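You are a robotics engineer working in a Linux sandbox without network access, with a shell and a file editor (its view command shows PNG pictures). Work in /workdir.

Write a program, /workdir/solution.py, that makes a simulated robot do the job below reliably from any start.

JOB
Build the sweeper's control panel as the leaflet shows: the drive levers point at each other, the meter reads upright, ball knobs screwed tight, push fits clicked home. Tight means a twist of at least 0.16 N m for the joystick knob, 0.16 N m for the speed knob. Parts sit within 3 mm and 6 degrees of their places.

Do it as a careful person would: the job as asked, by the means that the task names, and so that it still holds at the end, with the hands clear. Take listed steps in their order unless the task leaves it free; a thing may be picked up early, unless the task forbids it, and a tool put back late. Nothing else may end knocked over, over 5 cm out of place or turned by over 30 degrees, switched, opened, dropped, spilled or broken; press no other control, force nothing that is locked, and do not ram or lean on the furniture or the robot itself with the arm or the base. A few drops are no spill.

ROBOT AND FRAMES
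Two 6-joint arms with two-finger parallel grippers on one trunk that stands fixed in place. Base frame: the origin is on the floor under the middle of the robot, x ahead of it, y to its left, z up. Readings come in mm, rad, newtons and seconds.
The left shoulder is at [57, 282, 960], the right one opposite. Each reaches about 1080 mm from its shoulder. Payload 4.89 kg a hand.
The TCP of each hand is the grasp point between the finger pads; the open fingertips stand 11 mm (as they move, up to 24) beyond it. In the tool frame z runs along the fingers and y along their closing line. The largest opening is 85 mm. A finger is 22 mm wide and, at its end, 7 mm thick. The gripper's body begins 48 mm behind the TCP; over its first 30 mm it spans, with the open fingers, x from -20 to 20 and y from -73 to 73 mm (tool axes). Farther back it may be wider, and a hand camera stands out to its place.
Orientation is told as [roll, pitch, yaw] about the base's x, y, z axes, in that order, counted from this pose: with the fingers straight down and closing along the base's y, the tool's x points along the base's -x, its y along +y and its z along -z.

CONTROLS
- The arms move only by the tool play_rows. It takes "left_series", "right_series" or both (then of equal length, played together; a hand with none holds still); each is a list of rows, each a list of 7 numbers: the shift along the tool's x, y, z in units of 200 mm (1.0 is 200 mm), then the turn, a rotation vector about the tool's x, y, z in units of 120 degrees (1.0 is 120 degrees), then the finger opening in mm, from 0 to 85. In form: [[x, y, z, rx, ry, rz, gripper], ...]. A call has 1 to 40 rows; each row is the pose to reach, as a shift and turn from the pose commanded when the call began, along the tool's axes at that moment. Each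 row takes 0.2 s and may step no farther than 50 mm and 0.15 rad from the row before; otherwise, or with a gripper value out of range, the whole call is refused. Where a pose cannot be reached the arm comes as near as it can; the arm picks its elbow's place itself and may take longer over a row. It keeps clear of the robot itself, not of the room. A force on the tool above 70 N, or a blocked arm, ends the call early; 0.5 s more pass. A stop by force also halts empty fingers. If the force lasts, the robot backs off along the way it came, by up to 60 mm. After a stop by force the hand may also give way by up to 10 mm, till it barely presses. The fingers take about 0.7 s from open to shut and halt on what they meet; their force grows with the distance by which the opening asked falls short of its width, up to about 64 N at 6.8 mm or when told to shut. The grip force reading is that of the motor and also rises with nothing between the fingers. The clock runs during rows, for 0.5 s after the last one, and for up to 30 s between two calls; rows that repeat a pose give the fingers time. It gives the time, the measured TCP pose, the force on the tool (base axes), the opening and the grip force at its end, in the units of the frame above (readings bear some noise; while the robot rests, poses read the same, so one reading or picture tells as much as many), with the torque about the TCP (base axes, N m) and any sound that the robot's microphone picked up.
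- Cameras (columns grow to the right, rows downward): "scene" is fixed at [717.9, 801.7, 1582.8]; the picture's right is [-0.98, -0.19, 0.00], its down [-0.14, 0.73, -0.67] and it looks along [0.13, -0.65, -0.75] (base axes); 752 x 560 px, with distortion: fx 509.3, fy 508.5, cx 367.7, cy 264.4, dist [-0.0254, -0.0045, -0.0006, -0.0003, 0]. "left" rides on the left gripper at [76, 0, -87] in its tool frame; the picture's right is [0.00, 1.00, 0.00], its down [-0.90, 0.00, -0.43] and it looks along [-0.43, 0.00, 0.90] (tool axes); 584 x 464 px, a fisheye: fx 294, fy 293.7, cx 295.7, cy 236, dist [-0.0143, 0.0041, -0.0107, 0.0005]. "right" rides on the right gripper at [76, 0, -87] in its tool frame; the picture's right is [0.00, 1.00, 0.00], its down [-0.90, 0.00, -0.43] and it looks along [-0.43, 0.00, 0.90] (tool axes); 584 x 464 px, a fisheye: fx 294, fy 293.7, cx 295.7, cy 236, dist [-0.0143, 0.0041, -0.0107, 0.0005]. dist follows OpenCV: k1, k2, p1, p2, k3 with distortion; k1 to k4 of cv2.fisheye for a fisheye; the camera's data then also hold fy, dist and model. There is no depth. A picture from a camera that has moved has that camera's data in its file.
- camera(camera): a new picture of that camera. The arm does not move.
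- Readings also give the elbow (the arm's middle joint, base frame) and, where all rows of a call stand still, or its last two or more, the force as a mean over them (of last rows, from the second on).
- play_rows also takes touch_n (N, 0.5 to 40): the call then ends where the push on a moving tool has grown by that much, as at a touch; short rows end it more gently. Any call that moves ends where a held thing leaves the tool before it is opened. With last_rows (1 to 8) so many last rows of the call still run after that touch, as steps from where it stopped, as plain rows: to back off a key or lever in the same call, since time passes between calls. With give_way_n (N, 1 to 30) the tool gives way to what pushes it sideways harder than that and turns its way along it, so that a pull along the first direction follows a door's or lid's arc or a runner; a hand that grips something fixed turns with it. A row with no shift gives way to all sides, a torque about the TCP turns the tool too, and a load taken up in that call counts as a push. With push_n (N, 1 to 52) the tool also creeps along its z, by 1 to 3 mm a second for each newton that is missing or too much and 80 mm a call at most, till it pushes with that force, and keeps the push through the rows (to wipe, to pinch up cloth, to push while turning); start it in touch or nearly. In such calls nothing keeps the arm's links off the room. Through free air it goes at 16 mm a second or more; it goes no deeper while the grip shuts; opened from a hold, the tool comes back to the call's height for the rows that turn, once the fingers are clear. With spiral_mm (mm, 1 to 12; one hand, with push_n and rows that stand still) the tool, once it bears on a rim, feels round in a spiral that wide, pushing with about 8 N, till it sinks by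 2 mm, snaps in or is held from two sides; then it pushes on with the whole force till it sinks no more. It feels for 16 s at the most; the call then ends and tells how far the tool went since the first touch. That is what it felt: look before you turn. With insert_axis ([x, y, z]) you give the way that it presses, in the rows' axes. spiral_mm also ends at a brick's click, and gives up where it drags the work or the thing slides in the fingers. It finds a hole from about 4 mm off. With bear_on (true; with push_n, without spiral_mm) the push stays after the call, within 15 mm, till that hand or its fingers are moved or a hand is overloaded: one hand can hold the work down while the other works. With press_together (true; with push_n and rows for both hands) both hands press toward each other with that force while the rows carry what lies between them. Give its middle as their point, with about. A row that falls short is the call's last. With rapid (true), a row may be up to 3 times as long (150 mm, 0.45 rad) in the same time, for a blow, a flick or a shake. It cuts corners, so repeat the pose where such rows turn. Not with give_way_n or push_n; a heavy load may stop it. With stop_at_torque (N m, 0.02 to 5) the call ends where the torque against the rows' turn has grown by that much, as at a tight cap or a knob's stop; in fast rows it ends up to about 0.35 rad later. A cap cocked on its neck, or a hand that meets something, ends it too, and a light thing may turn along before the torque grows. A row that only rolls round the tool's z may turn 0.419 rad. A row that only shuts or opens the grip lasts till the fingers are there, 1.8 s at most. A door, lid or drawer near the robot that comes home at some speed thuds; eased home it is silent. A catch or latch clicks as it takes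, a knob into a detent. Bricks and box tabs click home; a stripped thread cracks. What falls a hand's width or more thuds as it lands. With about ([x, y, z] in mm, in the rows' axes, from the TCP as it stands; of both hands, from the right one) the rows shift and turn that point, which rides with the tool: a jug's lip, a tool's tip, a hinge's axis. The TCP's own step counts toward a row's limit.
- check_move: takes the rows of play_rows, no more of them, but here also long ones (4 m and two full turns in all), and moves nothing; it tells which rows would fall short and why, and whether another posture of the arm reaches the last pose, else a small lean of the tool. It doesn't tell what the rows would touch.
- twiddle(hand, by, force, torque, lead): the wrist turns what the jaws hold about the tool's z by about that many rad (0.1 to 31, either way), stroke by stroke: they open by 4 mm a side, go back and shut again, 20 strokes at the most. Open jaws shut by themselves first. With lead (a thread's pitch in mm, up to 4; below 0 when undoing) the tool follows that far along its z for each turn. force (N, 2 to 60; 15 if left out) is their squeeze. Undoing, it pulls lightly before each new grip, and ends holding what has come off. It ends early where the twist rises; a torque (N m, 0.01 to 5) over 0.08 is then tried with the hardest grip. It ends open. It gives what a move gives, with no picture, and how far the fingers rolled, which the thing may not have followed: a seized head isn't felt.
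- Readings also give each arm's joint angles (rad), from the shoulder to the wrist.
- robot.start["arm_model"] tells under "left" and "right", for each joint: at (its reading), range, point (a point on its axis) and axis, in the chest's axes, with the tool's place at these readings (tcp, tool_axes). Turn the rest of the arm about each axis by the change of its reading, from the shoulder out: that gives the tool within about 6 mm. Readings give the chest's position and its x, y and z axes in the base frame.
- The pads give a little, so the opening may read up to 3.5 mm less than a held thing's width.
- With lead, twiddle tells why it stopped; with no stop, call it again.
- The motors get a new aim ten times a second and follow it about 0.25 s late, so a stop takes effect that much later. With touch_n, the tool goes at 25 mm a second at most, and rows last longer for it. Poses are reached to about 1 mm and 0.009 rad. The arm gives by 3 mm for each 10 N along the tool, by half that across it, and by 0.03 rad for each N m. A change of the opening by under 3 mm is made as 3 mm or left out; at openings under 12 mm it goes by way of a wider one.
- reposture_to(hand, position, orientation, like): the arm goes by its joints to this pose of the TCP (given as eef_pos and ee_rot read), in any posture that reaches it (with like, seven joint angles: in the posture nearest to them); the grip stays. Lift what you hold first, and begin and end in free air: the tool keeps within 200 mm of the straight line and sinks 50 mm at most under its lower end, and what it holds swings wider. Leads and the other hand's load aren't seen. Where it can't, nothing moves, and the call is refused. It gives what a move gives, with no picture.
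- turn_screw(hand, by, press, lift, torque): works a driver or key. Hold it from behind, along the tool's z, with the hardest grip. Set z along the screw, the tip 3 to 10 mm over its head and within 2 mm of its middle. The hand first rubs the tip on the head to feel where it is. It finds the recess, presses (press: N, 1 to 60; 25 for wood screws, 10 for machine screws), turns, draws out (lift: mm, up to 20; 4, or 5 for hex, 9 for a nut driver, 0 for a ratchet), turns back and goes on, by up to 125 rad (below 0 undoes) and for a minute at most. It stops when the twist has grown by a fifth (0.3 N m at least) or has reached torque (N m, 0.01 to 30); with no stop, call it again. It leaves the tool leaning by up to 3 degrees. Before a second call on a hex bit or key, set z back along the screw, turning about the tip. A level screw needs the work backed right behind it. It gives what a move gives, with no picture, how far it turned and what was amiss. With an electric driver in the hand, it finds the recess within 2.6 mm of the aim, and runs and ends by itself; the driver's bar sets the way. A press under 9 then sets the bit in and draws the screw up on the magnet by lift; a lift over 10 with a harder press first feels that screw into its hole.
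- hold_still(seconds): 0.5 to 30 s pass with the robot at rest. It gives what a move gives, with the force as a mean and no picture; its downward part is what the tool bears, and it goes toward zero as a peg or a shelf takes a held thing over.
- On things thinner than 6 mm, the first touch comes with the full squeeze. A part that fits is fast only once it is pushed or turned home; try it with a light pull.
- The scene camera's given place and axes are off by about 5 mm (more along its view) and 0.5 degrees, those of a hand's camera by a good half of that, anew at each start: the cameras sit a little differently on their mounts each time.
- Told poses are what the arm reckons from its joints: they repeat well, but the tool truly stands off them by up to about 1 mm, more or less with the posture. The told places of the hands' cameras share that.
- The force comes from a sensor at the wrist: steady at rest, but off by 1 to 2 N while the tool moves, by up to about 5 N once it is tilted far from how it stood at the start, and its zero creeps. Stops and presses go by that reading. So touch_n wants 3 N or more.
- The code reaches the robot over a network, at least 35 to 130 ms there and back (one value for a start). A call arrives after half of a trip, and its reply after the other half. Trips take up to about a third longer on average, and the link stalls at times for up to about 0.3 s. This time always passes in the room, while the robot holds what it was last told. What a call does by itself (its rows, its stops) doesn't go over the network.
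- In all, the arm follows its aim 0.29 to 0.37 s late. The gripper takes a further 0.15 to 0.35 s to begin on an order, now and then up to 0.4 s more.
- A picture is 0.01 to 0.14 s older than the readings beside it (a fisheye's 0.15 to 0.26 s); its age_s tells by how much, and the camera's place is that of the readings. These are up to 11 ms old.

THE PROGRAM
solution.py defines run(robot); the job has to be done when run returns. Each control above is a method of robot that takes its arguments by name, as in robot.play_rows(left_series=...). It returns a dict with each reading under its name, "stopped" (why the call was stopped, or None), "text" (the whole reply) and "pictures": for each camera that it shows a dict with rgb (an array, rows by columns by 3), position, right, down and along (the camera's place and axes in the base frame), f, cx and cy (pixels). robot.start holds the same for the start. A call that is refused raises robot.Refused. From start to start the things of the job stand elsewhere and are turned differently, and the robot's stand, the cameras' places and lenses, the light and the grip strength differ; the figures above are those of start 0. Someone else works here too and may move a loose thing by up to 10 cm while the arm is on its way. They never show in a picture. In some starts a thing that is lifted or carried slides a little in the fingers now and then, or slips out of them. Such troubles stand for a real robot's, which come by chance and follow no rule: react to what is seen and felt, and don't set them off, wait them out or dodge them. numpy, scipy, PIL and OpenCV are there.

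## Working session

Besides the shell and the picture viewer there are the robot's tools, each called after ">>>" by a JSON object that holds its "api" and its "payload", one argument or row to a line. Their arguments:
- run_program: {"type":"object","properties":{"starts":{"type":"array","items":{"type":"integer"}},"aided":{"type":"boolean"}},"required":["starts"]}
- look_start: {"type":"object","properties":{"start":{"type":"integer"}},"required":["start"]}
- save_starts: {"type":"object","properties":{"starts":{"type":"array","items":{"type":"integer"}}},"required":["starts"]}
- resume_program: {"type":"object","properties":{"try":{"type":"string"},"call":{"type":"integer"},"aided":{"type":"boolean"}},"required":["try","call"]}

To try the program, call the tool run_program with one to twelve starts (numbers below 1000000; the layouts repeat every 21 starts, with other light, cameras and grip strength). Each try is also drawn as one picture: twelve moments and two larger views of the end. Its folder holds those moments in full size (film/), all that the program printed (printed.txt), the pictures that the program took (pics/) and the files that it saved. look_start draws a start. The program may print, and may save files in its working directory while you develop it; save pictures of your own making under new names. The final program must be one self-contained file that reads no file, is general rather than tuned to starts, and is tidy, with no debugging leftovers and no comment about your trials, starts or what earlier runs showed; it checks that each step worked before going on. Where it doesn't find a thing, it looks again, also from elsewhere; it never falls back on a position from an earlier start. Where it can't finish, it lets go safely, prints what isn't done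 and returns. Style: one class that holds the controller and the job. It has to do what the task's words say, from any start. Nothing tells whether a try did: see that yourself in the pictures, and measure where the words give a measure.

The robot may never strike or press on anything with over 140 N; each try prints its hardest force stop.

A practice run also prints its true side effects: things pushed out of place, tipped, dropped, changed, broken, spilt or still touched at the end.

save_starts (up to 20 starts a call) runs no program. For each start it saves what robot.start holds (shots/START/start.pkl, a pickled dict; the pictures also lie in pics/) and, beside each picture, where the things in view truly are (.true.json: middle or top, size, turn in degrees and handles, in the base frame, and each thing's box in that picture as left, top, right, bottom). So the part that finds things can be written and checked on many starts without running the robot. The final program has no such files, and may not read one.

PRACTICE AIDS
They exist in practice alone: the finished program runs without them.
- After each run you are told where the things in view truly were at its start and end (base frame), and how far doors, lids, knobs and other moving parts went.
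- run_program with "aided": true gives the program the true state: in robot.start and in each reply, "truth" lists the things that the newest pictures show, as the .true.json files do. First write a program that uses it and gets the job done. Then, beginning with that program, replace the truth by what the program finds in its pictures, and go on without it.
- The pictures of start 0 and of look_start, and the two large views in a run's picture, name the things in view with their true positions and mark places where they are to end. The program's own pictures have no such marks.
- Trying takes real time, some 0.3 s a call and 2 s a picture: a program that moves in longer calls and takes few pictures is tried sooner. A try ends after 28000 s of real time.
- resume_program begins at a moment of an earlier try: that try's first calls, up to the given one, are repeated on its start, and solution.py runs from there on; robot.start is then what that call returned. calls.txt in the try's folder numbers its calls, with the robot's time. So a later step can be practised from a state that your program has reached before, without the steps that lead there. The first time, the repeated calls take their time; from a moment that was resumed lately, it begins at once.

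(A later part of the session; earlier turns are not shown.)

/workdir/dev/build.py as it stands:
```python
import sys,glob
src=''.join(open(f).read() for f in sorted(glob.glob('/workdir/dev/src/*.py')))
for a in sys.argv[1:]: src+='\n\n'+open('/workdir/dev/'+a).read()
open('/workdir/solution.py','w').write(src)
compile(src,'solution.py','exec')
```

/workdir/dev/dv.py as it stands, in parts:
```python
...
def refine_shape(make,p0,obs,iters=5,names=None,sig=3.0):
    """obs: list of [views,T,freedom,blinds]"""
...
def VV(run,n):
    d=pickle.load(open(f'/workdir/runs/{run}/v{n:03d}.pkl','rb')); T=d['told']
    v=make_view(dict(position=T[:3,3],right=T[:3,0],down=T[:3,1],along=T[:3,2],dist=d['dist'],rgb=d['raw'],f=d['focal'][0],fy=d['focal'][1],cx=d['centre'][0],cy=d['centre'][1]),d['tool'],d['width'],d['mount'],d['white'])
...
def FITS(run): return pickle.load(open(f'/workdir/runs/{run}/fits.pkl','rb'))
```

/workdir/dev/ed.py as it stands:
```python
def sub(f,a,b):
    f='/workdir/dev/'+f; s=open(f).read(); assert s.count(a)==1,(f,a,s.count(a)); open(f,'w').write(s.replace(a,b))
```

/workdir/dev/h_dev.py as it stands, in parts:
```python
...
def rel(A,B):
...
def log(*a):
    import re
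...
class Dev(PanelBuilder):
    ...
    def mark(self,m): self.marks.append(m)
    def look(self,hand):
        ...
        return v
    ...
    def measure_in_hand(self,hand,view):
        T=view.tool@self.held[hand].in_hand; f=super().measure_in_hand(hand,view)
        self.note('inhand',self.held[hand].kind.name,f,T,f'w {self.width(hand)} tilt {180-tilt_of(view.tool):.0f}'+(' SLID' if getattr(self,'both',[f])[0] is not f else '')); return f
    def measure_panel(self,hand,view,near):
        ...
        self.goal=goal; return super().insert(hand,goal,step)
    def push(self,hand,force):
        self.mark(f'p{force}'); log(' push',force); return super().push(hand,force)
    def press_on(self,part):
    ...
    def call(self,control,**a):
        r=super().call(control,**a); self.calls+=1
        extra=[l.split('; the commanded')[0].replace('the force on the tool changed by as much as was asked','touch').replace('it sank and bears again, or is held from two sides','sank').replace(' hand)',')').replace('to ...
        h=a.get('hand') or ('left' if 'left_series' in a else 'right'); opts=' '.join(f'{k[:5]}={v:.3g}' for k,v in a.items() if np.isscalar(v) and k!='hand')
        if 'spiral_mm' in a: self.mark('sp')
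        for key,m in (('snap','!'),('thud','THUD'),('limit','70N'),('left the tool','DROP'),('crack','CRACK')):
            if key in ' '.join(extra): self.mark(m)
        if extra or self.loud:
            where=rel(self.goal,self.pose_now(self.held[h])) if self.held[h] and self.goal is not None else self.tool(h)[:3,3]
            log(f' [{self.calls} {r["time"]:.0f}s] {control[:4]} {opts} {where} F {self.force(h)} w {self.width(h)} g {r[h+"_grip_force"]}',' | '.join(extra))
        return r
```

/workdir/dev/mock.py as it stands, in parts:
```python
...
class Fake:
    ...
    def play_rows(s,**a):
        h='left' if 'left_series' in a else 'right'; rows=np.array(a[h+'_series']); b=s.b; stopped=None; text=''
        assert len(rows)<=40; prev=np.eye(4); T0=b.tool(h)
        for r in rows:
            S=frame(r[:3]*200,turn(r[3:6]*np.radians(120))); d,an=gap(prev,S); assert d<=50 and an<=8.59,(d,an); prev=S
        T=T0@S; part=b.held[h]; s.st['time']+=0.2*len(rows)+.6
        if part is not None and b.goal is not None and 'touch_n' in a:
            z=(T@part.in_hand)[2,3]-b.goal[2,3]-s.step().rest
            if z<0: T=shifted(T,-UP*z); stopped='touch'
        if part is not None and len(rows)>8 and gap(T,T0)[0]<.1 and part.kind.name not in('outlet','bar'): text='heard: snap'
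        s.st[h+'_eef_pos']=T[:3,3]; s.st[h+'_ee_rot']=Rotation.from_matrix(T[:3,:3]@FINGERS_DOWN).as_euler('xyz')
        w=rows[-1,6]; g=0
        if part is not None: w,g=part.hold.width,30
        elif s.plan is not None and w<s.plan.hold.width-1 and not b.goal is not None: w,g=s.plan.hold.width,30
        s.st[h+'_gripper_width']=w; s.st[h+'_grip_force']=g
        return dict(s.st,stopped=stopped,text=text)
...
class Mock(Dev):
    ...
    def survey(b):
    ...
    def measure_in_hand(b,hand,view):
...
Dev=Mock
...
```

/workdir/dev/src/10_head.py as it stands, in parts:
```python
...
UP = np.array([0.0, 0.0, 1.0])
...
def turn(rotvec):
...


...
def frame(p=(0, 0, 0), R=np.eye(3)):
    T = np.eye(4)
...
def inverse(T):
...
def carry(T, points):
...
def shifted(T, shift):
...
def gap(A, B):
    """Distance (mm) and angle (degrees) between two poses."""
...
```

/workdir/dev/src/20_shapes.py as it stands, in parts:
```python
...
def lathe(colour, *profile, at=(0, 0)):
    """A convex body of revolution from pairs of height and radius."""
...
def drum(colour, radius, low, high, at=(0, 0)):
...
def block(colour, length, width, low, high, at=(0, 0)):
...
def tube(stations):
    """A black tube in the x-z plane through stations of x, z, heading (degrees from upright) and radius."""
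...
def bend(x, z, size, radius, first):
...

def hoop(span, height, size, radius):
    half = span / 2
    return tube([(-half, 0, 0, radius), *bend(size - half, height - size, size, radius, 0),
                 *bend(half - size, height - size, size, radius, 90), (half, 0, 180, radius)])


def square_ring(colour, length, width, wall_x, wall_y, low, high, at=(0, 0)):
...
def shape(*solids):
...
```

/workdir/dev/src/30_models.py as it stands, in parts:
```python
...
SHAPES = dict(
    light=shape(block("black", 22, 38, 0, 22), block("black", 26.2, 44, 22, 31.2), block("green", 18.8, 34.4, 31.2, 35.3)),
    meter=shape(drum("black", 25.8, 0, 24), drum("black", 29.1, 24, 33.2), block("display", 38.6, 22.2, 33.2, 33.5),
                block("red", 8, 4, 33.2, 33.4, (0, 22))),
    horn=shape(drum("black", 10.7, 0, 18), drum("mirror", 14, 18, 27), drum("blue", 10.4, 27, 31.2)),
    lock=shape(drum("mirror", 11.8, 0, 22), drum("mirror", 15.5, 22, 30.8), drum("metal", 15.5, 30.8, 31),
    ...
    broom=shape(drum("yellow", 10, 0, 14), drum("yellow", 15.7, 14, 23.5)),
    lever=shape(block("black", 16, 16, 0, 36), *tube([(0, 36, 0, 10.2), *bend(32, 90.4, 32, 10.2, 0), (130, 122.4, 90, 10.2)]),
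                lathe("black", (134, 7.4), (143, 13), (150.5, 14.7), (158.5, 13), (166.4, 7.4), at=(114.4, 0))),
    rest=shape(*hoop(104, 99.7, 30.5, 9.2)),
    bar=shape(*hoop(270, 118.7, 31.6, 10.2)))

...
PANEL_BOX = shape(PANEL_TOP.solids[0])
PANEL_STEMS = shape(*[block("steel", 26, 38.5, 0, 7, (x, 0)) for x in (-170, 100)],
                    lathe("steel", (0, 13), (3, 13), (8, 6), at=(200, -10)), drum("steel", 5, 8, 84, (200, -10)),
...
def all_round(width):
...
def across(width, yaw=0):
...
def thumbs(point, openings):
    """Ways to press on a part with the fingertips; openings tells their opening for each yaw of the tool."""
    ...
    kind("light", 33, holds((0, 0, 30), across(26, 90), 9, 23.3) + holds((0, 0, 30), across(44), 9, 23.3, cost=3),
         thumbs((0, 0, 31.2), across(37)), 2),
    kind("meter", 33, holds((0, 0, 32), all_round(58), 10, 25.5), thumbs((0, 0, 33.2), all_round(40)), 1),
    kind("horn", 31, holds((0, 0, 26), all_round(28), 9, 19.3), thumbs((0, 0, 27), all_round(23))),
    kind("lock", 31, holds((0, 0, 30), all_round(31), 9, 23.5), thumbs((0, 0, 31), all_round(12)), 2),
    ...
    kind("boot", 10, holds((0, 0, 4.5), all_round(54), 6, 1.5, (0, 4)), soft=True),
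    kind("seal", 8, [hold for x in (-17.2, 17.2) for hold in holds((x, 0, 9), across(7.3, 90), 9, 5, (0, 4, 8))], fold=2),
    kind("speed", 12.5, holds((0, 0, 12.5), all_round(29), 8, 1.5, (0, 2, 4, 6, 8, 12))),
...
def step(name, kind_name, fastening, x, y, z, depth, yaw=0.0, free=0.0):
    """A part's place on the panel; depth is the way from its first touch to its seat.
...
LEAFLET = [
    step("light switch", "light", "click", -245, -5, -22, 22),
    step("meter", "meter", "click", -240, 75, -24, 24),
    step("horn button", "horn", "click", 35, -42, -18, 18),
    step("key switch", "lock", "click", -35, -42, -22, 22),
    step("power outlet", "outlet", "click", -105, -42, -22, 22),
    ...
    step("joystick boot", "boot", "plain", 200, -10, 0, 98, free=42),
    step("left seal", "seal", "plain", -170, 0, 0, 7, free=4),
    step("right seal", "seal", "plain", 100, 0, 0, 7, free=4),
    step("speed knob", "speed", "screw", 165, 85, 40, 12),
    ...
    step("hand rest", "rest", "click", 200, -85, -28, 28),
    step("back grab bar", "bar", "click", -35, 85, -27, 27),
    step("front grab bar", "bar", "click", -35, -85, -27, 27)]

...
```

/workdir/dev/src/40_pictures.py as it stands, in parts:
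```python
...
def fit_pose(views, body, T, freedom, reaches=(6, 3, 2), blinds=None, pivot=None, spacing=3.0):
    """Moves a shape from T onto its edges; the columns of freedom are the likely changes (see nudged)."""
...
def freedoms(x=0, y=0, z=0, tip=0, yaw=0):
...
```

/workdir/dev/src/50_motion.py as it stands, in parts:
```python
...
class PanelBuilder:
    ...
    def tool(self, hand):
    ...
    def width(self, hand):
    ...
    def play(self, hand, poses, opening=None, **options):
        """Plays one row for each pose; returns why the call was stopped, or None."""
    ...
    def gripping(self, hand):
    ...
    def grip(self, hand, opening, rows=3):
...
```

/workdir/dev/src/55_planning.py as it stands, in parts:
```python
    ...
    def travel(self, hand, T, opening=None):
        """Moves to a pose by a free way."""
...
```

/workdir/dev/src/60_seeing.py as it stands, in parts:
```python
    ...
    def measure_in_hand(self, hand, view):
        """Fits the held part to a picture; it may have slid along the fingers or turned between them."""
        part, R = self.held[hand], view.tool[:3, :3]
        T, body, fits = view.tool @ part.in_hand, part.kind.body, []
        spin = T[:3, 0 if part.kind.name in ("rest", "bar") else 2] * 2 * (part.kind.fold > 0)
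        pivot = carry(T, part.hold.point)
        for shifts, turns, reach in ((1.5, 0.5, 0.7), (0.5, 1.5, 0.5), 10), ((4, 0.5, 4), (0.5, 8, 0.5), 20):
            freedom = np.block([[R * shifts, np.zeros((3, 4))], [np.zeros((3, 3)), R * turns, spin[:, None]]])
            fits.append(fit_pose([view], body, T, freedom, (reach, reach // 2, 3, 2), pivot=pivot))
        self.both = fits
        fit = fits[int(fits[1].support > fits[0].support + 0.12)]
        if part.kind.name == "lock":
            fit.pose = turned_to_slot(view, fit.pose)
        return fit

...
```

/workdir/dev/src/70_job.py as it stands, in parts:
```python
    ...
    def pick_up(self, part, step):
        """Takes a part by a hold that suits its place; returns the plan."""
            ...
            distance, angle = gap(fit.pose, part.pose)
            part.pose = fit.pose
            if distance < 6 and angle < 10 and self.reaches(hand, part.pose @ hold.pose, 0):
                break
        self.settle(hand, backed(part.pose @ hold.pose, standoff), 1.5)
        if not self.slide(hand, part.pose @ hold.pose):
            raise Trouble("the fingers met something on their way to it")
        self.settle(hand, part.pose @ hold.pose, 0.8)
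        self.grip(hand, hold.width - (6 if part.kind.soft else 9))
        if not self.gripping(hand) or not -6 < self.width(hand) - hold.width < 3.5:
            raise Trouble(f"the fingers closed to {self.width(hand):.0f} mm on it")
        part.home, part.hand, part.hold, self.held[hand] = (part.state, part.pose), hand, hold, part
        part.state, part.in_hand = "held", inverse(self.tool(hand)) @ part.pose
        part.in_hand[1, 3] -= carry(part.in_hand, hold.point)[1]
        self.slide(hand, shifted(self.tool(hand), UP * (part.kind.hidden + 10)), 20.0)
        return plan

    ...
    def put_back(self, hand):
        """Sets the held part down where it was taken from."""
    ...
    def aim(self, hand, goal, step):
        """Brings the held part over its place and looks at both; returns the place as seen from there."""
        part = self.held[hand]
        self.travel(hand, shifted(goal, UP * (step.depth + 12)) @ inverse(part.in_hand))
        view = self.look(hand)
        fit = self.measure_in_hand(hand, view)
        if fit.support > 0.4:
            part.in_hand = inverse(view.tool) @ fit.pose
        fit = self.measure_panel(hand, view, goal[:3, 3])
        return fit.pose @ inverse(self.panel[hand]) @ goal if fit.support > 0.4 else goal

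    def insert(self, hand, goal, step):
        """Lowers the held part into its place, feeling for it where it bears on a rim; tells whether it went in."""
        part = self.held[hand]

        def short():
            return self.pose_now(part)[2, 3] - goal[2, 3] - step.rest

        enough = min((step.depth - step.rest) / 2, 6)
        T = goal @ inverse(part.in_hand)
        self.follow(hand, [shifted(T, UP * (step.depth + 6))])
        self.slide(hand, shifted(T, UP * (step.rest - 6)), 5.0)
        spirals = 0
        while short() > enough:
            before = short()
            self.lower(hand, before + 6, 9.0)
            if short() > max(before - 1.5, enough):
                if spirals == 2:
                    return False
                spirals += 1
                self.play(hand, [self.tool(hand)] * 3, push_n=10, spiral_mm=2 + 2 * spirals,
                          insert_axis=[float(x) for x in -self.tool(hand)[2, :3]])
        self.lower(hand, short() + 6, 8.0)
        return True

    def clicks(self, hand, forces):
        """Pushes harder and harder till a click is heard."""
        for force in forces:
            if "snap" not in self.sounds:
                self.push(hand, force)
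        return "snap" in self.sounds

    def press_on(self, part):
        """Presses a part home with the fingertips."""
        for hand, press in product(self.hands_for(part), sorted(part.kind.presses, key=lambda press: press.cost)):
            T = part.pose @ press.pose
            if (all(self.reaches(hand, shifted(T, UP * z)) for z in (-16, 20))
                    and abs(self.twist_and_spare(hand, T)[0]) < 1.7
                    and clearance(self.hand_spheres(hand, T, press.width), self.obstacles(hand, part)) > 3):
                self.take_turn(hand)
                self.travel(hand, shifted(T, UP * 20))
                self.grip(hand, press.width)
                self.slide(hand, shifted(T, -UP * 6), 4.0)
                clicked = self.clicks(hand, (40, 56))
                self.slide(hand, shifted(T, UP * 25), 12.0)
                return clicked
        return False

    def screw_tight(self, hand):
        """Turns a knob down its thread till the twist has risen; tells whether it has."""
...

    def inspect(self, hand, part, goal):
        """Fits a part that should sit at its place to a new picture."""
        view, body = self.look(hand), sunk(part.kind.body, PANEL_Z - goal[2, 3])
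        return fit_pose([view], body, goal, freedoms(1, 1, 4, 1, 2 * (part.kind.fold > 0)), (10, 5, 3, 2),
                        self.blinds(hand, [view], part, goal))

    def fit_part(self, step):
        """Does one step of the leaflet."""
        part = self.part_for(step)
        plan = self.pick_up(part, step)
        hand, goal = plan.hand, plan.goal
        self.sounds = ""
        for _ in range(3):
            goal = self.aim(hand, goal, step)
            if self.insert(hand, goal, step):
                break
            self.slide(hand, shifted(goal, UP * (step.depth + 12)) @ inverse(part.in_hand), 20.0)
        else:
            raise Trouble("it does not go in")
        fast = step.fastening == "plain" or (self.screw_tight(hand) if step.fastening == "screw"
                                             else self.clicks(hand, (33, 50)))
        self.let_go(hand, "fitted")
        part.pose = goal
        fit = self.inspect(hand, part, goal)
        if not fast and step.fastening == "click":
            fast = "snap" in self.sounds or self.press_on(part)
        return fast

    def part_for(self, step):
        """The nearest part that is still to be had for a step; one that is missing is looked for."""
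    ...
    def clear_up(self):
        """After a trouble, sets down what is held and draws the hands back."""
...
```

View /tmp/m.png

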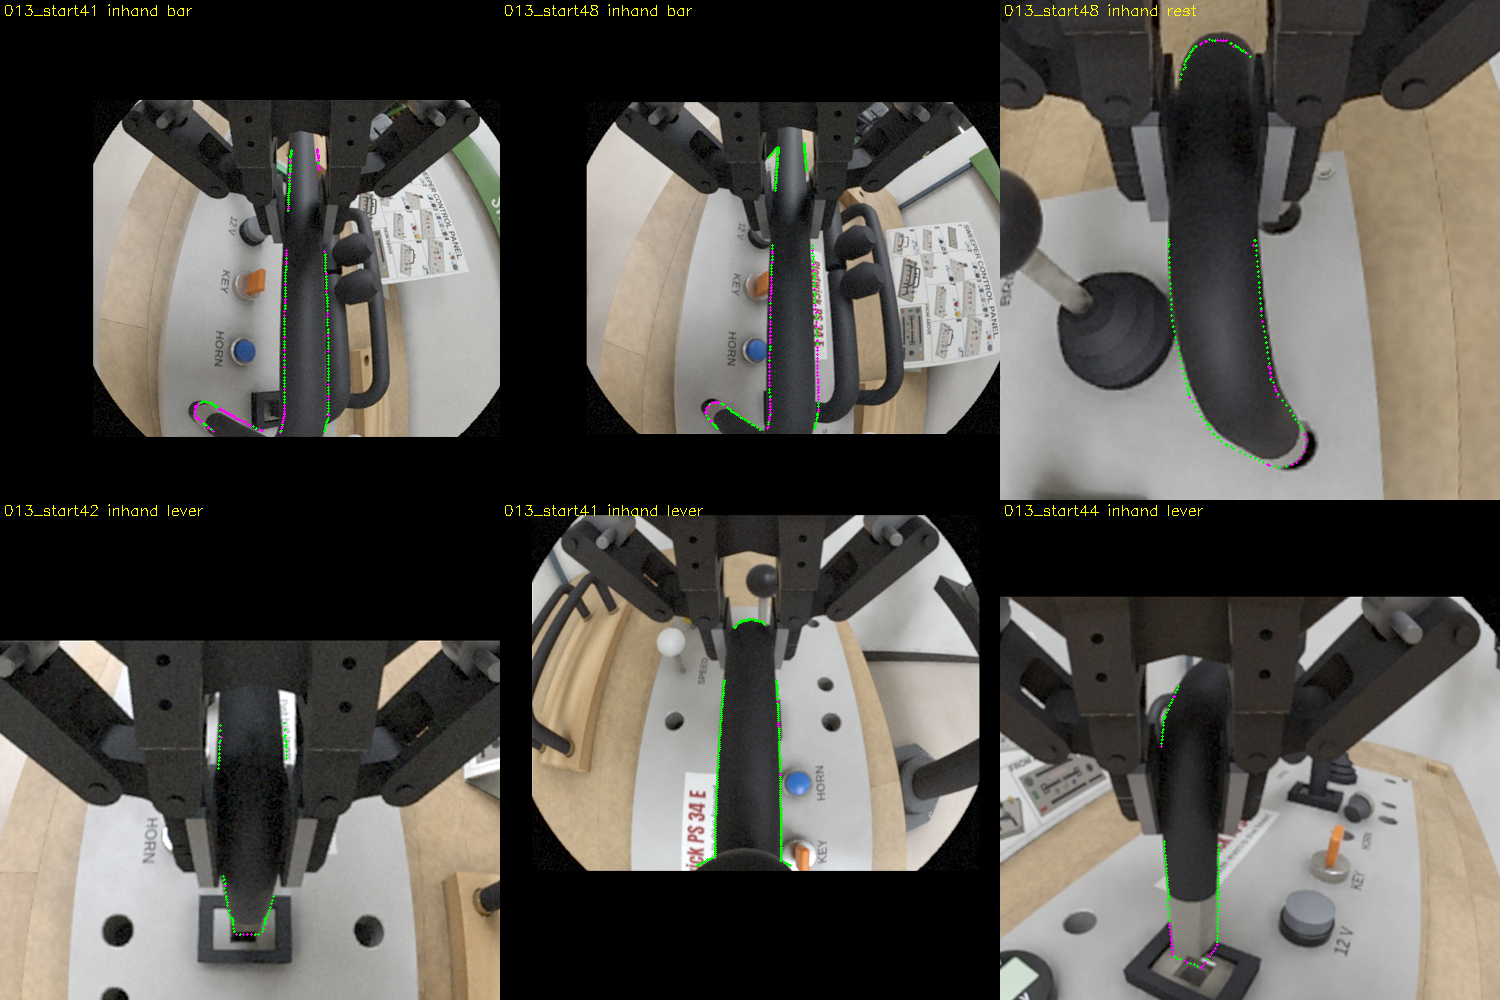

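```bash
cd /workdir/dev; cat > t19.py <<'E'
from dv import *
import re
def relT(r): return frame(r[:3],turn(np.radians(r[3:])))
def cases(name,run='013'):
    out=[]
    for f in sorted(glob.glob(f'/workdir/runs/{run}_start*/log.txt')):
        R=f.split('/')[-2]; F=FITS(R)
        for blk in open(f).read().split('== ')[1:]:
            if name not in blk.split('\n')[0]: continue
            ih=re.findall(r'inhand v(\d+)',blk); t=[x for x in re.findall(r'touch=8 \[(.*?)\]',blk) if len(x.split())==6]
            if len(ih)==1 and t:
                n=int(ih[0]); ft=[q for q in F if q[2]==n][0]; r=np.array(t[-1].split(),float)
                out.append(Record(run=R,n=n,v=VV(R,n),prior=ft[4],fit=ft[3],true=ft[3]@inverse(relT(r*[1,1,0,1,1,1])),r=r,sp=blk.count('spira')))
    return out
def hoop2(span,height,size,radius,peg,pr):
    half=span/2
    return shape(*tube([(-half,peg,0,radius),*bend(size-half,height-size,size,radius,0),*bend(half-size,height-size,size,radius,90),(half,peg,180,radius)]),*[drum('mirror',pr,0,peg,(s*half,0)) for s in(-1,1)])
def lever2(peg,h,size,r,L,kx,kr):
    return shape(block("mirror", 16, 16, 0, peg), *tube([(0, peg, 0, r), *bend(size, h-size, size, r, 0), (130, h, 90, r)]),
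                lathe("black", (134, 7.4), (143, kr*13/14.7), (150.5, kr), (158.5, kr*13/14.7), (L, 7.4), at=(kx, 0)))
if __name__=='__main__':
    for name,make,p0 in (('grab bar',lambda h,s,r,p:hoop2(270,h,s,r,p,10),(118.7,31.6,10.2,28)),('hand rest',lambda h,s,r,p:hoop2(104,h,s,r,p,9),(99.7,30.5,9.2,28)),('drive lever',lever2,(38,122.4,32,10.2,166.4,114.4,14.7))):
        C=cases(name); print(name,len(C))
        obs=[[[c.v],c.true,freedoms(.7,.7,.7,.3,.3),None] for c in C]
        refine_shape(make,p0,obs,6,sig=4)
E
python t19.py
```

```text
grab bar 23
  support [0.74 0.84] 23 p [118.7, 30.4, 10.3, 28.7] sd [0.2, 0.2, 0.0, 0.4]
hand rest 11
  support [0.78 0.85] 11 p [99.6, 31.3, 9.4, 30.5] sd [0.2, 0.3, 0.0, 1.0]
drive lever 24
  support [0.74 0.87] 24 p [39.9, 122.1, 32.6, 10.3, 166.4, 115.4, 15.0] sd [0.4, 0.2, 0.2, 0.0, 4.0, 0.7, 0.5]
```

```bash
cd /workdir/dev; python - <<'E'
from ed import sub
sub('src/20_shapes.py','''def hoop(span, height, size, radius):
    half = span / 2
    return tube([(-half, 0, 0, radius), *bend(size - half, height - size, size, radius, 0),
                 *bend(half - size, height - size, size, radius, 90), (half, 0, 180, radius)])''','''def hoop(span, height, size, radius):
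    """A black handle on two bare pegs."""
    half, peg = span / 2, 29
    return tube([(-half, peg, 0, radius), *bend(size - half, height - size, size, radius, 0),
                 *bend(half - size, height - size, size, radius, 90), (half, peg, 180, radius)]) + [
        drum("mirror", radius - 0.3, 0, peg, (x, 0)) for x in (-half, half)]''')
sub('src/30_models.py','''    lever=shape(block("black", 16, 16, 0, 36), *tube([(0, 36, 0, 10.2), *bend(32, 90.4, 32, 10.2, 0), (130, 122.4, 90, 10.2)]),
                lathe("black", (134, 7.4), (143, 13), (150.5, 14.7), (158.5, 13), (166.4, 7.4), at=(114.4, 0))),
    rest=shape(*hoop(104, 99.7, 30.5, 9.2)),
    bar=shape(*hoop(270, 118.7, 31.6, 10.2)))''','''    lever=shape(block("mirror", 16, 16, 0, 39.5),
                *tube([(0, 39.5, 0, 10.3), *bend(32.4, 89.8, 32.4, 10.3, 0), (130, 122.2, 90, 10.3)]),
                lathe("black", (134, 7.4), (143, 13.2), (150.5, 14.9), (158.5, 13.2), (166.4, 7.4), at=(115, 0))),
    rest=shape(*hoop(104, 99.7, 31.2, 9.4)),
    bar=shape(*hoop(270, 118.7, 30.8, 10.3)))''')
E
cat > t20.py <<'E'
from t19 import *
def inhand(v,kind,T,point,shifts,turns,spin_sd,reach=10):
    R=v.tool[:3,:3]; spin=T[:3,0 if kind in('rest','bar') else 2]*spin_sd
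    fr=np.block([[R*shifts,np.zeros((3,4))],[np.zeros((3,3)),R*turns,spin[:,None]]])
    return fit_pose([v],SHAPES[kind],T,fr,(reach,reach//2,3,2),pivot=v.tool[:3,3]+12*v.tool[:3,2])
def feet(kind): return {'bar':[(-135,0,0),(135,0,0)],'rest':[(-52,0,0),(52,0,0)],'lever':[(0,0,0)]}[kind]
def err(kind,T,true): return carry(inverse(true)@T,feet(kind)).mean(0)[:2]
for name,kind in (('back grab','bar'),('front grab','bar'),('hand rest','rest'),('drive lever','lever')):
    C=cases(name); print(name)
    def rep(t,E): E=np.array(E); d=np.linalg.norm(E,axis=1); print(f'  {t:26s} mean',E.mean(0).round(1),'med %.1f'%np.median(d),'worst',np.sort(d)[-4:].round(1))
    rep('prior',[err(kind,c.prior,c.true) for c in C]); rep('old',[err(kind,c.fit,c.true) for c in C])
    for sh,tu,sp in (((1.5,.5,.7),(.5,1.5,.5),2),((1.,.5,.7),(.3,1.,.3),.7),((1.5,.7,1.),(.5,1.,.5),1)):
        fs=[inhand(c.v,kind,c.prior,None,sh,tu,sp) for c in C]
        rep(f'{sh[0]} {tu[1]} {sp} s{np.min([f.support for f in fs]):.2f}',[err(kind,f.pose,c.true) for f,c in zip(fs,C)])
E
python t20.py
```

```text
back grab
  prior                      mean [-0.3 -0.9] med 1.5 worst [2.1 2.1 3.2 6.5]
  old                        mean [0.2 0.5] med 0.8 worst [0.9 1.2 1.8 3.1]
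  1.5 1.5 2 s0.79            mean [-0.5 -1.6] med 1.6 worst [2.6 2.7 3.4 5. ]
  1.0 1.0 0.7 s0.76          mean [-0.6 -1.5] med 1.7 worst [2.4 2.7 3.3 4.9]
  1.5 1.0 1 s0.78            mean [-0.6 -1.6] med 1.6 worst [2.5 2.6 3.4 5. ]
front grab
  prior                      mean [0.1 0.9] med 1.3 worst [1.3 1.5 2.8 3.9]
  old                        mean [-0.7 -1.4] med 0.9 worst [3.  4.2 5.2 6.5]
  1.5 1.5 2 s0.66            mean [-0.4 -0.3] med 1.1 worst [1.5 1.7 1.9 2.1]
  1.0 1.0 0.7 s0.63          mean [-0.3  0.1] med 1.3 worst [1.5 1.7 1.9 2.6]
  1.5 1.0 1 s0.66            mean [-0.3 -0.1] med 1.0 worst [1.5 1.6 1.8 1.8]
hand rest
  prior                      mean [0.8 1.4] med 1.9 worst [2.7 2.8 3.  3. ]
  old                        mean [-0.4 -0.3] med 0.7 worst [0.8 0.9 0.9 4. ]
  1.5 1.5 2 s0.61            mean [0.8 1. ] med 1.5 worst [2.4 2.5 2.5 3.5]
  1.0 1.0 0.7 s0.58          mean [0.8 1.2] med 1.6 worst [2.3 2.7 2.7 3.3]
  1.5 1.0 1 s0.75            mean [0.8 1. ] med 1.4 worst [2.2 2.4 2.6 3.3]
drive lever
  prior                      mean [1.  0.2] med 2.0 worst [3.7 3.9 6.8 7.1]
  old                        mean [-0.2  0.1] med 0.8 worst [1.6 2.2 4.8 5.1]
  1.5 1.5 2 s0.77            mean [0.2 0.2] med 1.5 worst [2.4 3.1 4.1 4.8]
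  1.0 1.0 0.7 s0.57          mean [0.1 0.2] med 1.4 worst [2.4 2.6 3.  4.5]
  1.5 1.0 1 s0.75            mean [0.  0.1] med 1.4 worst [2.5 3.  4.5 4.7]
```

```bash
cd /workdir; grep -n -i -A14 'outlet' runs/009_start0/printed.txt | cut -c1-210 | head -40; grep -n 'outlet' runs/009_start0/solution.py | cut -c1-200
```

```text
35:outlet [ 816.1 -364.   750.   -90.     0. ]
36-lock [ 648.4 -412.7  750.   -90.     0. ]
37-light [ 652.6  334.7  750.  -116.1    0. ]
38-key [ 678.  -513.2  754.   -66.3    0.9]
39-cover [ 799.3 -431.4  750.   -90.     0. ]
40-brake [ 977.3 -425.   750.   -60.4    0. ]
41-== light switch 60
42-   [67] play {}  F [-0.8  0.  -0.3] M [ 0.  -1.   0.1] w 85.1 g 0.1 ["right joints allow a turn about the tool's z of: [3.491, -2.443]"]
43-   [69] play {}  F [-0.2  0.2  1.4] M [-0.2 -0.2  0. ] w 41.9 g 0.0 ["left joints allow a turn about the tool's z of: [2.443, -3.491]"]
44-   measure v16 d=[-0.3  0.3  0.   0.   0.   0.2] seen 149 s 0.77 a 0.83
45-   [70] play {}  F [-0.2  0.2  0.8] M [-0.5 -0.2  0.2] w 41.9 g 0.0 ["left joints allow a turn about the tool's z of: [2.443, -3.491]"]
46-   [72] play {}  F [-0.9  0.1  0.4] M [-0.2 -1.3  0.2] w 41.9 g 0.1 ["left joints allow a turn about the tool's z of: [2.443, -3.491]"]
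47-   [74] play {'touch_n': np.float64(8.0)}  F [ 0.  -0.1  1.4] M [-0.1 -0.1  0.1] w 41.9 g 0.0 ["left joints allow a turn about the tool's z of: [2.443, -3.491]"]
48-   [76] play {}  F [ 0.1 -0.5  1.8] M [0.4 0.2 0.1] w 27.2 g 55.5 ["left joints allow a turn about the tool's z of: [2.443, -3.491]"]
49-   [77] play {'touch_n': np.float64(20.0)}  F [ 0.3 -0.1  0.1] M [ 0.1  0.3 -0.2] w 27.2 g 55.4 ["left joints allow a turn about the tool's z of: [2.443, -3.491]"]
--
127:== power outlet 203
128-   [209] play {}  F [-0.9 -0.1 -0.1] M [ 0.1 -1.5  0.3] w 50.6 g 0.1 ["right joints allow a turn about the tool's z of: [3.142, -2.967]"]
129-   measure v28 d=[ 0.2 -0.3  0.   0.   0.   0. ] seen 114 s 0.69 a 0.94
130-   [211] play {'touch_n': np.float64(8.0)}  F [-0.8 -0.1  0. ] M [ 0.1 -1.3  0.2] w 50.6 g 0.1 ["right joints allow a turn about the tool's z of: [3.142, -2.967]"]
131-   [212] play {}  F [-0.2 -0.2 -0.3] M [ 0.5 -0.5  0.3] w 50.6 g 0.1 ["right joints allow a turn about the tool's z of: [3.142, -2.967]"]
132-   [213] play {}  F [0.2 0.2 0.3] M [0.  0.3 0.3] w 50.6 g 0.0 ["right joints allow a turn about the tool's z of: [3.142, -2.793]"]
133-   [215] play {}  F [-0.1  0.4  0.3] M [-0.1  0.   0.3] w 34.9 g 51.1 ["right joints allow a turn about the tool's z of: [3.142, -2.793]"]
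134-   [216] play {'touch_n': np.float64(20.0)}  F [ 0.   0.1 -0.3] M [0.1 0.  0. ] w 34.9 g 50.8 ["right joints allow a turn about the tool's z of: [3.142, -2.793]"]
135-   picked tilt 0 w 34.9 34
136-   [218] play {}  F [ 0.8 -0.6 -0.2] M [1.  0.9 0.4] w 25.3 g 0.0 ["right joints allow a turn about the tool's z of: [3.142, -2.793]", 'heard: thud', 'stopped in row 7 (right hand): the held thing left the 
137-   TROUBLE the right arm did not get through: stopped in row 7 (right hand): the held thing left the tool; the commanded pose is now the measured one
286:    outlet=shape(drum("black", 13.8, 0, 8), drum("mirror", 13.9, 8, 22), drum("black", 17.2, 22, 30),
355:    kind("outlet", 28, holds((0, 0, 29), all_round(34), 9, 23.3)),
391:    step("power outlet", "outlet", -105, -42, -22, 22), step("ignition key", "key", -35, -42, -4, 15),
392:    step("outlet cover", "cover", -105, -42, -1, 9), step("joystick boot", "boot", 200, -10, 0, 98),
```

```bash
cd /workdir/dev; python - <<'E'
from ed import sub
m='src/30_models.py'
sub(m,'thumbs((0, 0, 31.2), across(37)), 2)','thumbs((0, 0, 35.3), across(0, 90) | across(0)), 2)')
sub(m,'thumbs((0, 0, 27), all_round(23)))','thumbs((0, 0, 31.2), all_round(0)))')
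sub(m,'across(7.3, 90), 9, 5, (0, 4, 8))','across(7.3, 90), 9, 3, (0, 4, 8))')
sub(m,'"plain", -170, 0, 0, 7, free=4)','"plain", -170, 0, 0, 7, free=3.5)')
sub(m,'"plain", 100, 0, 0, 7, free=4)','"plain", 100, 0, 0, 7, free=3.5)')
sub(m,'block("steel", 26, 38.5, 0, 7, (x, 0))','block("steel", 26, 38.5, 0, 5, (x, 0))')
s='src/50_motion.py'
t=open('/workdir/dev/'+s).read(); i=t.index('    def push(self')
open('/workdir/dev/'+s,'w').write(t[:i]+'''    def push(self, hand, most, travel):
        """Presses down on what the hand touches, harder and harder, and eases off again.

        It ends at a click, at the force most, or where the hand has sunk by travel. Tells whether a click was heard.
        """
        start, zero, asked = self.tool(hand), self.force(hand)[2], 0.0
        give = (UP + start[2, 2] * start[:3, 2]) / 2
        while ("snap" not in self.sounds and self.force(hand)[2] - zero < most and asked < most + travel
               and start[2, 3] - self.tool(hand)[2, 3] < travel):
            more = 3.5 if asked else 9.0
            asked += more
            if self.play(hand, [shifted(self.tool(hand), -more * give)] * 4):
                return "snap" in self.sounds
        if asked:
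            self.play(hand, [shifted(start, asked * give + 2 * (self.tool(hand) - start)[:3, 3])] * 3)
        return "snap" in self.sounds
''')
j='src/70_job.py'
sub(j,'''        self.grip(hand, hold.width - (6 if part.kind.soft else 9))
        if not self.gripping(hand) or not -6 < self.width(hand) - hold.width < 3.5:''','''        squash = 6 * part.kind.soft
        self.grip(hand, hold.width - 9 - squash)
        if not self.gripping(hand) or not -6 - 1.5 * squash < self.width(hand) - hold.width < 3.5:''')
sub(j,'''        fit = self.measure_in_hand(hand, view)
        if fit.support > 0.4:''','''        fit = self.measure_in_hand(hand, view)
        if fit.support > 0.4 and not part.kind.soft:''')
sub(j,'enough = min((step.depth - step.rest) / 2, 6)','enough = min((step.depth - step.rest) / 2, 6 + step.free)')
sub(j,'''    def clicks(self, hand, forces):
        """Pushes harder and harder till a click is heard."""
        for force in forces:
            if "snap" not in self.sounds:
                self.push(hand, force)
        return "snap" in self.sounds

''','')
sub(j,'clicked = self.clicks(hand, (40, 56))','clicked = self.push(hand, 52, 8.0)')
sub(j,'''        fast = step.fastening == "plain" or (self.screw_tight(hand) if step.fastening == "screw"
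                                             else self.clicks(hand, (33, 50)))''','''        fast = self.fasten(hand, step)''')
sub(j,'''    def inspect(self''','''    def fasten(self, hand, step):
        """Screws or pushes the held part home; tells whether that worked."""
        if step.fastening == "screw":
            return self.screw_tight(hand)
        if step.fastening == "click":
            return self.push(hand, 46, 1.0)
        if not step.free:
            self.push(hand, 12, 8.0)
        return True

    def inspect(self''')
sub('src/60_seeing.py','''        spin = T[:3, 0 if part.kind.name in ("rest", "bar") else 2] * 2 * (part.kind.fold > 0)
        pivot = carry(T, part.hold.point)
        for shifts, turns, reach in ((1.5, 0.5, 0.7), (0.5, 1.5, 0.5), 10), ((4, 0.5, 4), (0.5, 8, 0.5), 20):''','''        spin = T[:3, 0] if part.kind.name in ("rest", "bar") else T[:3, 2] * 2 * (part.kind.fold > 0)
        pivot = carry(T, part.hold.point)
        for shifts, turns, reach in ((1.5, 0.7, 1.0), (0.5, 1.0, 0.5), 10), ((4, 0.5, 4), (0.5, 8, 0.5), 20):''')
sub('src/60_seeing.py','fit = fits[int(fits[1].support > fits[0].support + 0.12)]','fit = fits[int(fits[1].support > fits[0].support + 0.3 and fits[1].seen > 25)]')
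sub('h_dev.py','''    def push(self,hand,force):
        self.mark(f'p{force}'); log(' push',force); return super().push(hand,force)''','''    def push(self,hand,*a):
        self.peak=0; r=super().push(hand,*a); self.mark(f'p{self.peak:.0f}'); log(' push',a,round(self.peak)); return r''')
sub('h_dev.py',"        if 'spiral_mm' in a: self.mark('sp')","        self.peak=max(getattr(self,'peak',0),self.force(h)[2])\n        if 'spiral_mm' in a: self.mark('sp')")
sub('h_dev.py',"""(' SLID' if getattr(self,'both',[f])[0] is not f else '')""","""(' SLID' if getattr(self,'both',[f])[0] is not f else '')+f' [{self.both[0].support:.2f} {self.both[1].support:.2f}]'""")
sub('mock.py',"len(rows)>8 and gap(T,T0)[0]<.1 and part","len(rows)==4 and part")
E
cat > h_exp6.py <<'E'
def run(robot):
    b=Dev(robot); out=[]
    b.survey()
    order=['light','meter','seal','seal','lever','rest','horn','lock','outlet','cover','boot','brake','broom','speed','joystick','key','bar']
    for name in order+order[::-1][:9]:
        st=[s for s in LEAFLET if s.kind.name==name][0]
        b.tag=st.name; b.marks=[]; log('==',st.name,b.calls,round(b.state['time']))
        try:
            part=b.part_for(st); plan=b.pick_up(part,st); h=plan.hand
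            b.aim(h,plan.goal,st); d=b.fits[-1]; r=rel(d[4],d[3]); 
            b.travel(h,shifted(part.home[1],UP*(part.kind.hidden+40))@inverse(part.in_hand))
            v=b.look(h); f=b.measure_in_hand(h,v); d=b.fits[-1]; r2=rel(d[4],d[3])
            big=max(np.abs(r).max(),np.abs(r2).max())>2.5 or b.both[0].support<0.45
            out.append(name+(f'{r}{r2}{b.both[0].support:.2f}' if big and name!='boot' else '')); b.put_back(h)
        except Trouble as e:
            log(' TROUBLE',e); out.append(f'{name}:<{e}>')
            try: b.clear_up()
            except Trouble as e: out.append(f'<<{e}>>')
    print(' '.join(out))
E
python build.py h_dev.py h_exp6.py && python mock.py 0 2>&1 | cut -c1-600 | tail -3
```

```text
light[ 0.6 -1.3 -0.2 -0.1 -0.   1.5][ 0.6 -1.3 -0.2 -0.1 -0.   1.5]0.04 meter[-0.2  0.1  0.2  0.3  0.  -0.5][-0.2  0.1  0.2  0.3  0.  -0.5]0.10 seal[-0.1  0.1  0.2  0.1 -0.   0.1][-0.1  0.1  0.2  0.1 -0.   0.1]0.01 seal[-0.1  0.1  0.2  0.1 -0.   0.1][-0.1  0.1  0.2  0.1 -0.   0.1]0.01 lever[0. 0. 0. 0. 0. 0.][0. 0. 0. 0. 0. 0.]0.00 rest:<no hold suits it> horn[-0.1 -0.  -0.   0.   0.   0. ][-0.1 -0.  -0.   0.   0.   0. ]0.10 lock[  0.4   2.5   0.8  -0.1  -0.1 -83.9][  0.4   2.5   0.8  -0.1  -0.1 -83.9]0.15 outlet[-1.  -0.1 -0.4 -0.   0.1 -0. ][-1.  -0.1 -0.4 -0.   0.1 -0. ]0.02 cover[0. 0. 0. 
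0 sim 732 cpu 25
```

```bash
cd /workdir/dev; sed -i "s/'lever','rest','horn'/'lever','horn'/" h_exp6.py; python build.py h_dev.py h_exp6.py
```

```text
(no output)
```

>>> {"api": "run_program", "payload": {
  "starts": [0,42,63,49]
}}

```text
start 0: the program ran to its end; ended at 882 s after 405 calls; force stops 0; side effects: none; picture: runs/016_start0/film.png
truly, at the start (base frame, mm): control panel middle [834.0, 6.0, 819.0], turned -87.0 degrees; drive lever middle [877.0, 469.0, 835.0], turned -85.0 degrees; lever seal middle [762.0, 515.0, 755.0], turned -98.0 degrees; drive lever middle [937.0, 474.0, 835.0], turned -85.0 degrees; lever seal middle [763.0, 425.0, 755.0], turned -114.0 degrees; joystick boot middle [794.0, -562.0, 769.0], turned -81.0 degrees; grab bar middle [1116.0, -186.0, 822.0], turned -86.0 degrees; grab bar middle [1046.0, -191.0, 822.0], turned -86.0 degrees; hand rest middle [998.0, 469.0, 812.0], turned -85.0 degrees; battery meter middle [682.0, 465.0, 767.0], turned -88.0 degrees; light switch middle [652.0, 336.0, 768.0], turned -116.0 degrees; horn button middle [646.0, -353.0, 766.0], turned -73.0 degrees; key switch middle [647.0, -415.0, 766.0], turned -86.0 degrees; ignition key middle [678.0, -514.0, 775.0], turned -70.0 degrees; power outlet middle [815.0, -365.0, 765.0], turned -91.0 degrees; outlet cover middle [799.0, -433.0, 760.0], turned -66.0 degrees
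truly, at the end (base frame, mm): control panel middle [834.0, 6.0, 819.0], turned -87.0 degrees; drive lever middle [878.0, 469.0, 835.0], turned -85.0 degrees; lever seal middle [763.0, 514.0, 755.0], turned -98.0 degrees; drive lever middle [937.0, 474.0, 835.0], turned -85.0 degrees; lever seal middle [763.0, 425.0, 755.0], turned -114.0 degrees; joystick boot middle [795.0, -561.0, 769.0], turned -81.0 degrees; grab bar middle [1116.0, -186.0, 822.0], turned -86.0 degrees; grab bar middle [1047.0, -191.0, 822.0], turned -86.0 degrees; hand rest middle [998.0, 469.0, 812.0], turned -85.0 degrees; battery meter middle [683.0, 464.0, 767.0], turned -89.0 degrees; light switch middle [652.0, 336.0, 768.0], turned -117.0 degrees; horn button middle [646.0, -352.0, 766.0], turned -73.0 degrees; key switch middle [647.0, -415.0, 766.0], turned -86.0 degrees; ignition key middle [772.0, 13.0, 802.0], turned -83.0 degrees; power outlet middle [814.0, -365.0, 765.0], turned -90.0 degrees; outlet cover middle [799.0, -431.0, 760.0], turned -71.0 degrees
light meter seal seal lever[-2.4 -0.   0.1 -0.   0.6  0.3][ 2.9 -0.  -0.2 -0.1 -0.8 -0.3]0.92 horn lock outlet cover boot brake broom speed joystick key[ 0.2  0.   0.1  0.  -0.  -0. ][-0.1  0.   0.   0.   0.  -0. ]0.42 bar bar key:<it slipped out of the fingers> joystick speed broom[-0.7  0.2  0.1 -0.2  0.1  0. ][-0.4 -0.6 -4.8 -1.5  0.4  0. ]0.50 brake:<it slipped out of the fingers> boot cover[ 0.   0.5  0.1  0.  -0.  -0. ][-0.1  0.7 -4.3 -0.1  0.   0. ]0.46 outlet

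start 42: the program ran to its end; ended at 857 s after 383 calls; force stops 0; side effects: none; picture: runs/016_start42/film.png
truly, at the start (base frame, mm): control panel middle [834.0, 6.0, 819.0], turned -87.0 degrees; drive lever middle [877.0, 469.0, 835.0], turned -85.0 degrees; lever seal middle [762.0, 515.0, 755.0], turned -98.0 degrees; drive lever middle [937.0, 474.0, 835.0], turned -85.0 degrees; lever seal middle [763.0, 425.0, 755.0], turned -114.0 degrees; joystick boot middle [794.0, -563.0, 769.0], turned -81.0 degrees; grab bar middle [1116.0, -186.0, 822.0], turned -86.0 degrees; grab bar middle [1046.0, -191.0, 822.0], turned -86.0 degrees; hand rest middle [998.0, 469.0, 812.0], turned -85.0 degrees; battery meter middle [682.0, 465.0, 767.0], turned -88.0 degrees; light switch middle [652.0, 336.0, 768.0], turned -116.0 degrees; horn button middle [646.0, -353.0, 766.0], turned -73.0 degrees; key switch middle [647.0, -415.0, 766.0], turned -86.0 degrees; ignition key middle [678.0, -514.0, 775.0], turned -70.0 degrees; power outlet middle [814.0, -365.0, 765.0], turned -91.0 degrees; outlet cover middle [798.0, -433.0, 760.0], turned -66.0 degrees
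truly, at the end (base frame, mm): control panel middle [834.0, 6.0, 819.0], turned -87.0 degrees; drive lever middle [878.0, 469.0, 835.0], turned -85.0 degrees; lever seal middle [763.0, 514.0, 755.0], turned -98.0 degrees; drive lever middle [937.0, 474.0, 835.0], turned -85.0 degrees; lever seal middle [763.0, 425.0, 755.0], turned -114.0 degrees; joystick boot middle [794.0, -563.0, 769.0], turned -78.0 degrees; grab bar middle [1116.0, -186.0, 822.0], turned -86.0 degrees; grab bar middle [1046.0, -191.0, 822.0], turned -86.0 degrees; hand rest middle [998.0, 469.0, 812.0], turned -85.0 degrees; battery meter middle [689.0, 461.0, 767.0], turned -87.0 degrees; light switch middle [651.0, 337.0, 768.0], turned -116.0 degrees; horn button middle [647.0, -353.0, 766.0], turned -73.0 degrees; key switch middle [648.0, -415.0, 766.0], turned -88.0 degrees; ignition key middle [674.0, -514.0, 775.0], turned -71.0 degrees; power outlet middle [815.0, -365.0, 765.0], turned -91.0 degrees; outlet cover middle [795.0, -168.0, 800.0], turned -53.0 degrees
light meter meter:<it slipped out of the fingers> seal seal lever horn lock outlet cover boot brake:<it slipped out of the fingers> broom speed joystick key bar bar key:<it is not where it was> joystick speed broom brake:<it is not to be found> boot cover:<it slipped out of the fingers> outlet

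start 63: the program ran to its end; ended at 907 s after 412 calls; force stops 0; side effects: none; picture: runs/016_start63/film.png
truly, at the start (base frame, mm): control panel middle [834.0, 6.0, 819.0], turned -87.0 degrees; drive lever middle [877.0, 469.0, 835.0], turned -85.0 degrees; lever seal middle [762.0, 515.0, 755.0], turned -98.0 degrees; drive lever middle [937.0, 474.0, 835.0], turned -85.0 degrees; lever seal middle [763.0, 425.0, 755.0], turned -114.0 degrees; joystick boot middle [794.0, -563.0, 769.0], turned -81.0 degrees; grab bar middle [1116.0, -186.0, 822.0], turned -86.0 degrees; grab bar middle [1046.0, -191.0, 822.0], turned -86.0 degrees; hand rest middle [998.0, 469.0, 812.0], turned -85.0 degrees; battery meter middle [682.0, 465.0, 767.0], turned -88.0 degrees; light switch middle [652.0, 336.0, 768.0], turned -116.0 degrees; horn button middle [646.0, -353.0, 766.0], turned -73.0 degrees; key switch middle [647.0, -415.0, 766.0], turned -86.0 degrees; ignition key middle [678.0, -514.0, 775.0], turned -70.0 degrees; power outlet middle [814.0, -365.0, 765.0], turned -91.0 degrees; outlet cover middle [798.0, -433.0, 760.0], turned -66.0 degrees
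truly, at the end (base frame, mm): control panel middle [834.0, 6.0, 819.0], turned -87.0 degrees; drive lever middle [878.0, 462.0, 853.0], turned -85.0 degrees; lever seal middle [763.0, 515.0, 755.0], turned -98.0 degrees; drive lever middle [937.0, 474.0, 835.0], turned -85.0 degrees; lever seal middle [764.0, 425.0, 755.0], turned -114.0 degrees; joystick boot middle [796.0, -565.0, 769.0], turned -76.0 degrees; grab bar middle [1123.0, -186.0, 823.0], turned -86.0 degrees; grab bar middle [1080.0, -188.0, 825.0], turned -86.0 degrees; hand rest middle [998.0, 469.0, 812.0], turned -85.0 degrees; battery meter middle [683.0, 465.0, 767.0], turned -88.0 degrees; light switch middle [652.0, 336.0, 768.0], turned -117.0 degrees; horn button middle [646.0, -352.0, 766.0], turned -73.0 degrees; key switch middle [647.0, -415.0, 766.0], turned -86.0 degrees; ignition key middle [672.0, -515.0, 775.0], turned -73.0 degrees; power outlet middle [816.0, -365.0, 765.0], turned -91.0 degrees; outlet cover middle [798.0, -433.0, 760.0], turned -67.0 degrees
light meter seal seal lever[-2.8 -1.1 -0.1 -0.2  0.8 -0.1][-0.6  2.4 -0.   0.4  0.3  1. ]0.87 horn lock outlet cover boot brake broom speed joystick key[ 0.3 -0.   0.1 -0.  -0.   0. ][-0.4  0.  -0.2 -0.  -0.  -0. ]0.37 bar:<it slipped out of the fingers> bar:<it is not where it was> key joystick speed broom brake boot:<it slipped out of the fingers> cover outlet

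start 49: the program ran to its end; ended at 859 s after 391 calls; force stops 0; side effects: cp horn on the floor; picture: runs/016_start49/film.png
truly, at the start (base frame, mm): control panel middle [805.0, 6.0, 819.0], turned -82.0 degrees; drive lever middle [870.0, 477.0, 835.0], turned -88.0 degrees; lever seal middle [748.0, 510.0, 755.0], turned -71.0 degrees; drive lever middle [930.0, 479.0, 835.0], turned -88.0 degrees; lever seal middle [791.0, 366.0, 755.0], turned -68.0 degrees; joystick boot middle [838.0, -565.0, 769.0], turned -97.0 degrees; grab bar middle [1121.0, -216.0, 822.0], turned -89.0 degrees; grab bar middle [1052.0, -217.0, 822.0], turned -89.0 degrees; hand rest middle [990.0, 471.0, 812.0], turned -88.0 degrees; battery meter middle [653.0, 461.0, 767.0], turned -79.0 degrees; light switch middle [675.0, 385.0, 768.0], turned -112.0 degrees; horn button middle [683.0, -335.0, 766.0], turned -87.0 degrees; key switch middle [704.0, -437.0, 766.0], turned -57.0 degrees; ignition key middle [726.0, -563.0, 775.0], turned -102.0 degrees; power outlet middle [810.0, -362.0, 765.0], turned -121.0 degrees; outlet cover middle [763.0, -435.0, 760.0], turned -104.0 degrees
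truly, at the end (base frame, mm): control panel middle [805.0, 6.0, 819.0], turned -82.0 degrees; drive lever middle [870.0, 477.0, 835.0], turned -88.0 degrees; lever seal middle [710.0, 550.0, 755.0], turned -72.0 degrees; drive lever middle [930.0, 479.0, 835.0], turned -88.0 degrees; joystick boot middle [837.0, -566.0, 769.0], turned -97.0 degrees; grab bar middle [1122.0, -216.0, 822.0], turned -89.0 degrees; grab bar middle [1051.0, -217.0, 822.0], turned -90.0 degrees; hand rest middle [990.0, 471.0, 812.0], turned -88.0 degrees; battery meter middle [654.0, 461.0, 767.0], turned -79.0 degrees; light switch middle [675.0, 385.0, 768.0], turned -112.0 degrees; horn button middle [134.0, -642.0, 14.0], turned -41.0 degrees; key switch middle [705.0, -437.0, 766.0], turned -56.0 degrees; ignition key middle [777.0, -39.0, 794.0], turned -71.0 degrees; power outlet middle [796.0, -388.0, 766.0], turned -134.0 degrees; outlet cover middle [763.0, -435.0, 760.0], turned -104.0 degrees; joystick knob middle [958.0, -364.0, 766.0], turned -108.0 degrees
light meter seal:<it is not where it was> seal lever horn horn:<it slipped out of the fingers> lock outlet:<it slipped out of the fingers> cover boot brake broom speed joystick key:<it slipped out of the fingers> bar bar[-1.  -2.6 -2.7 -1.9  0.7  0.6][ 0.9  0.6 -0.4  0.1 -0.7 -0.3]0.84 key:<it is not to be found> joystick speed broom brake boot cover outlet:<it is not to be found>
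```

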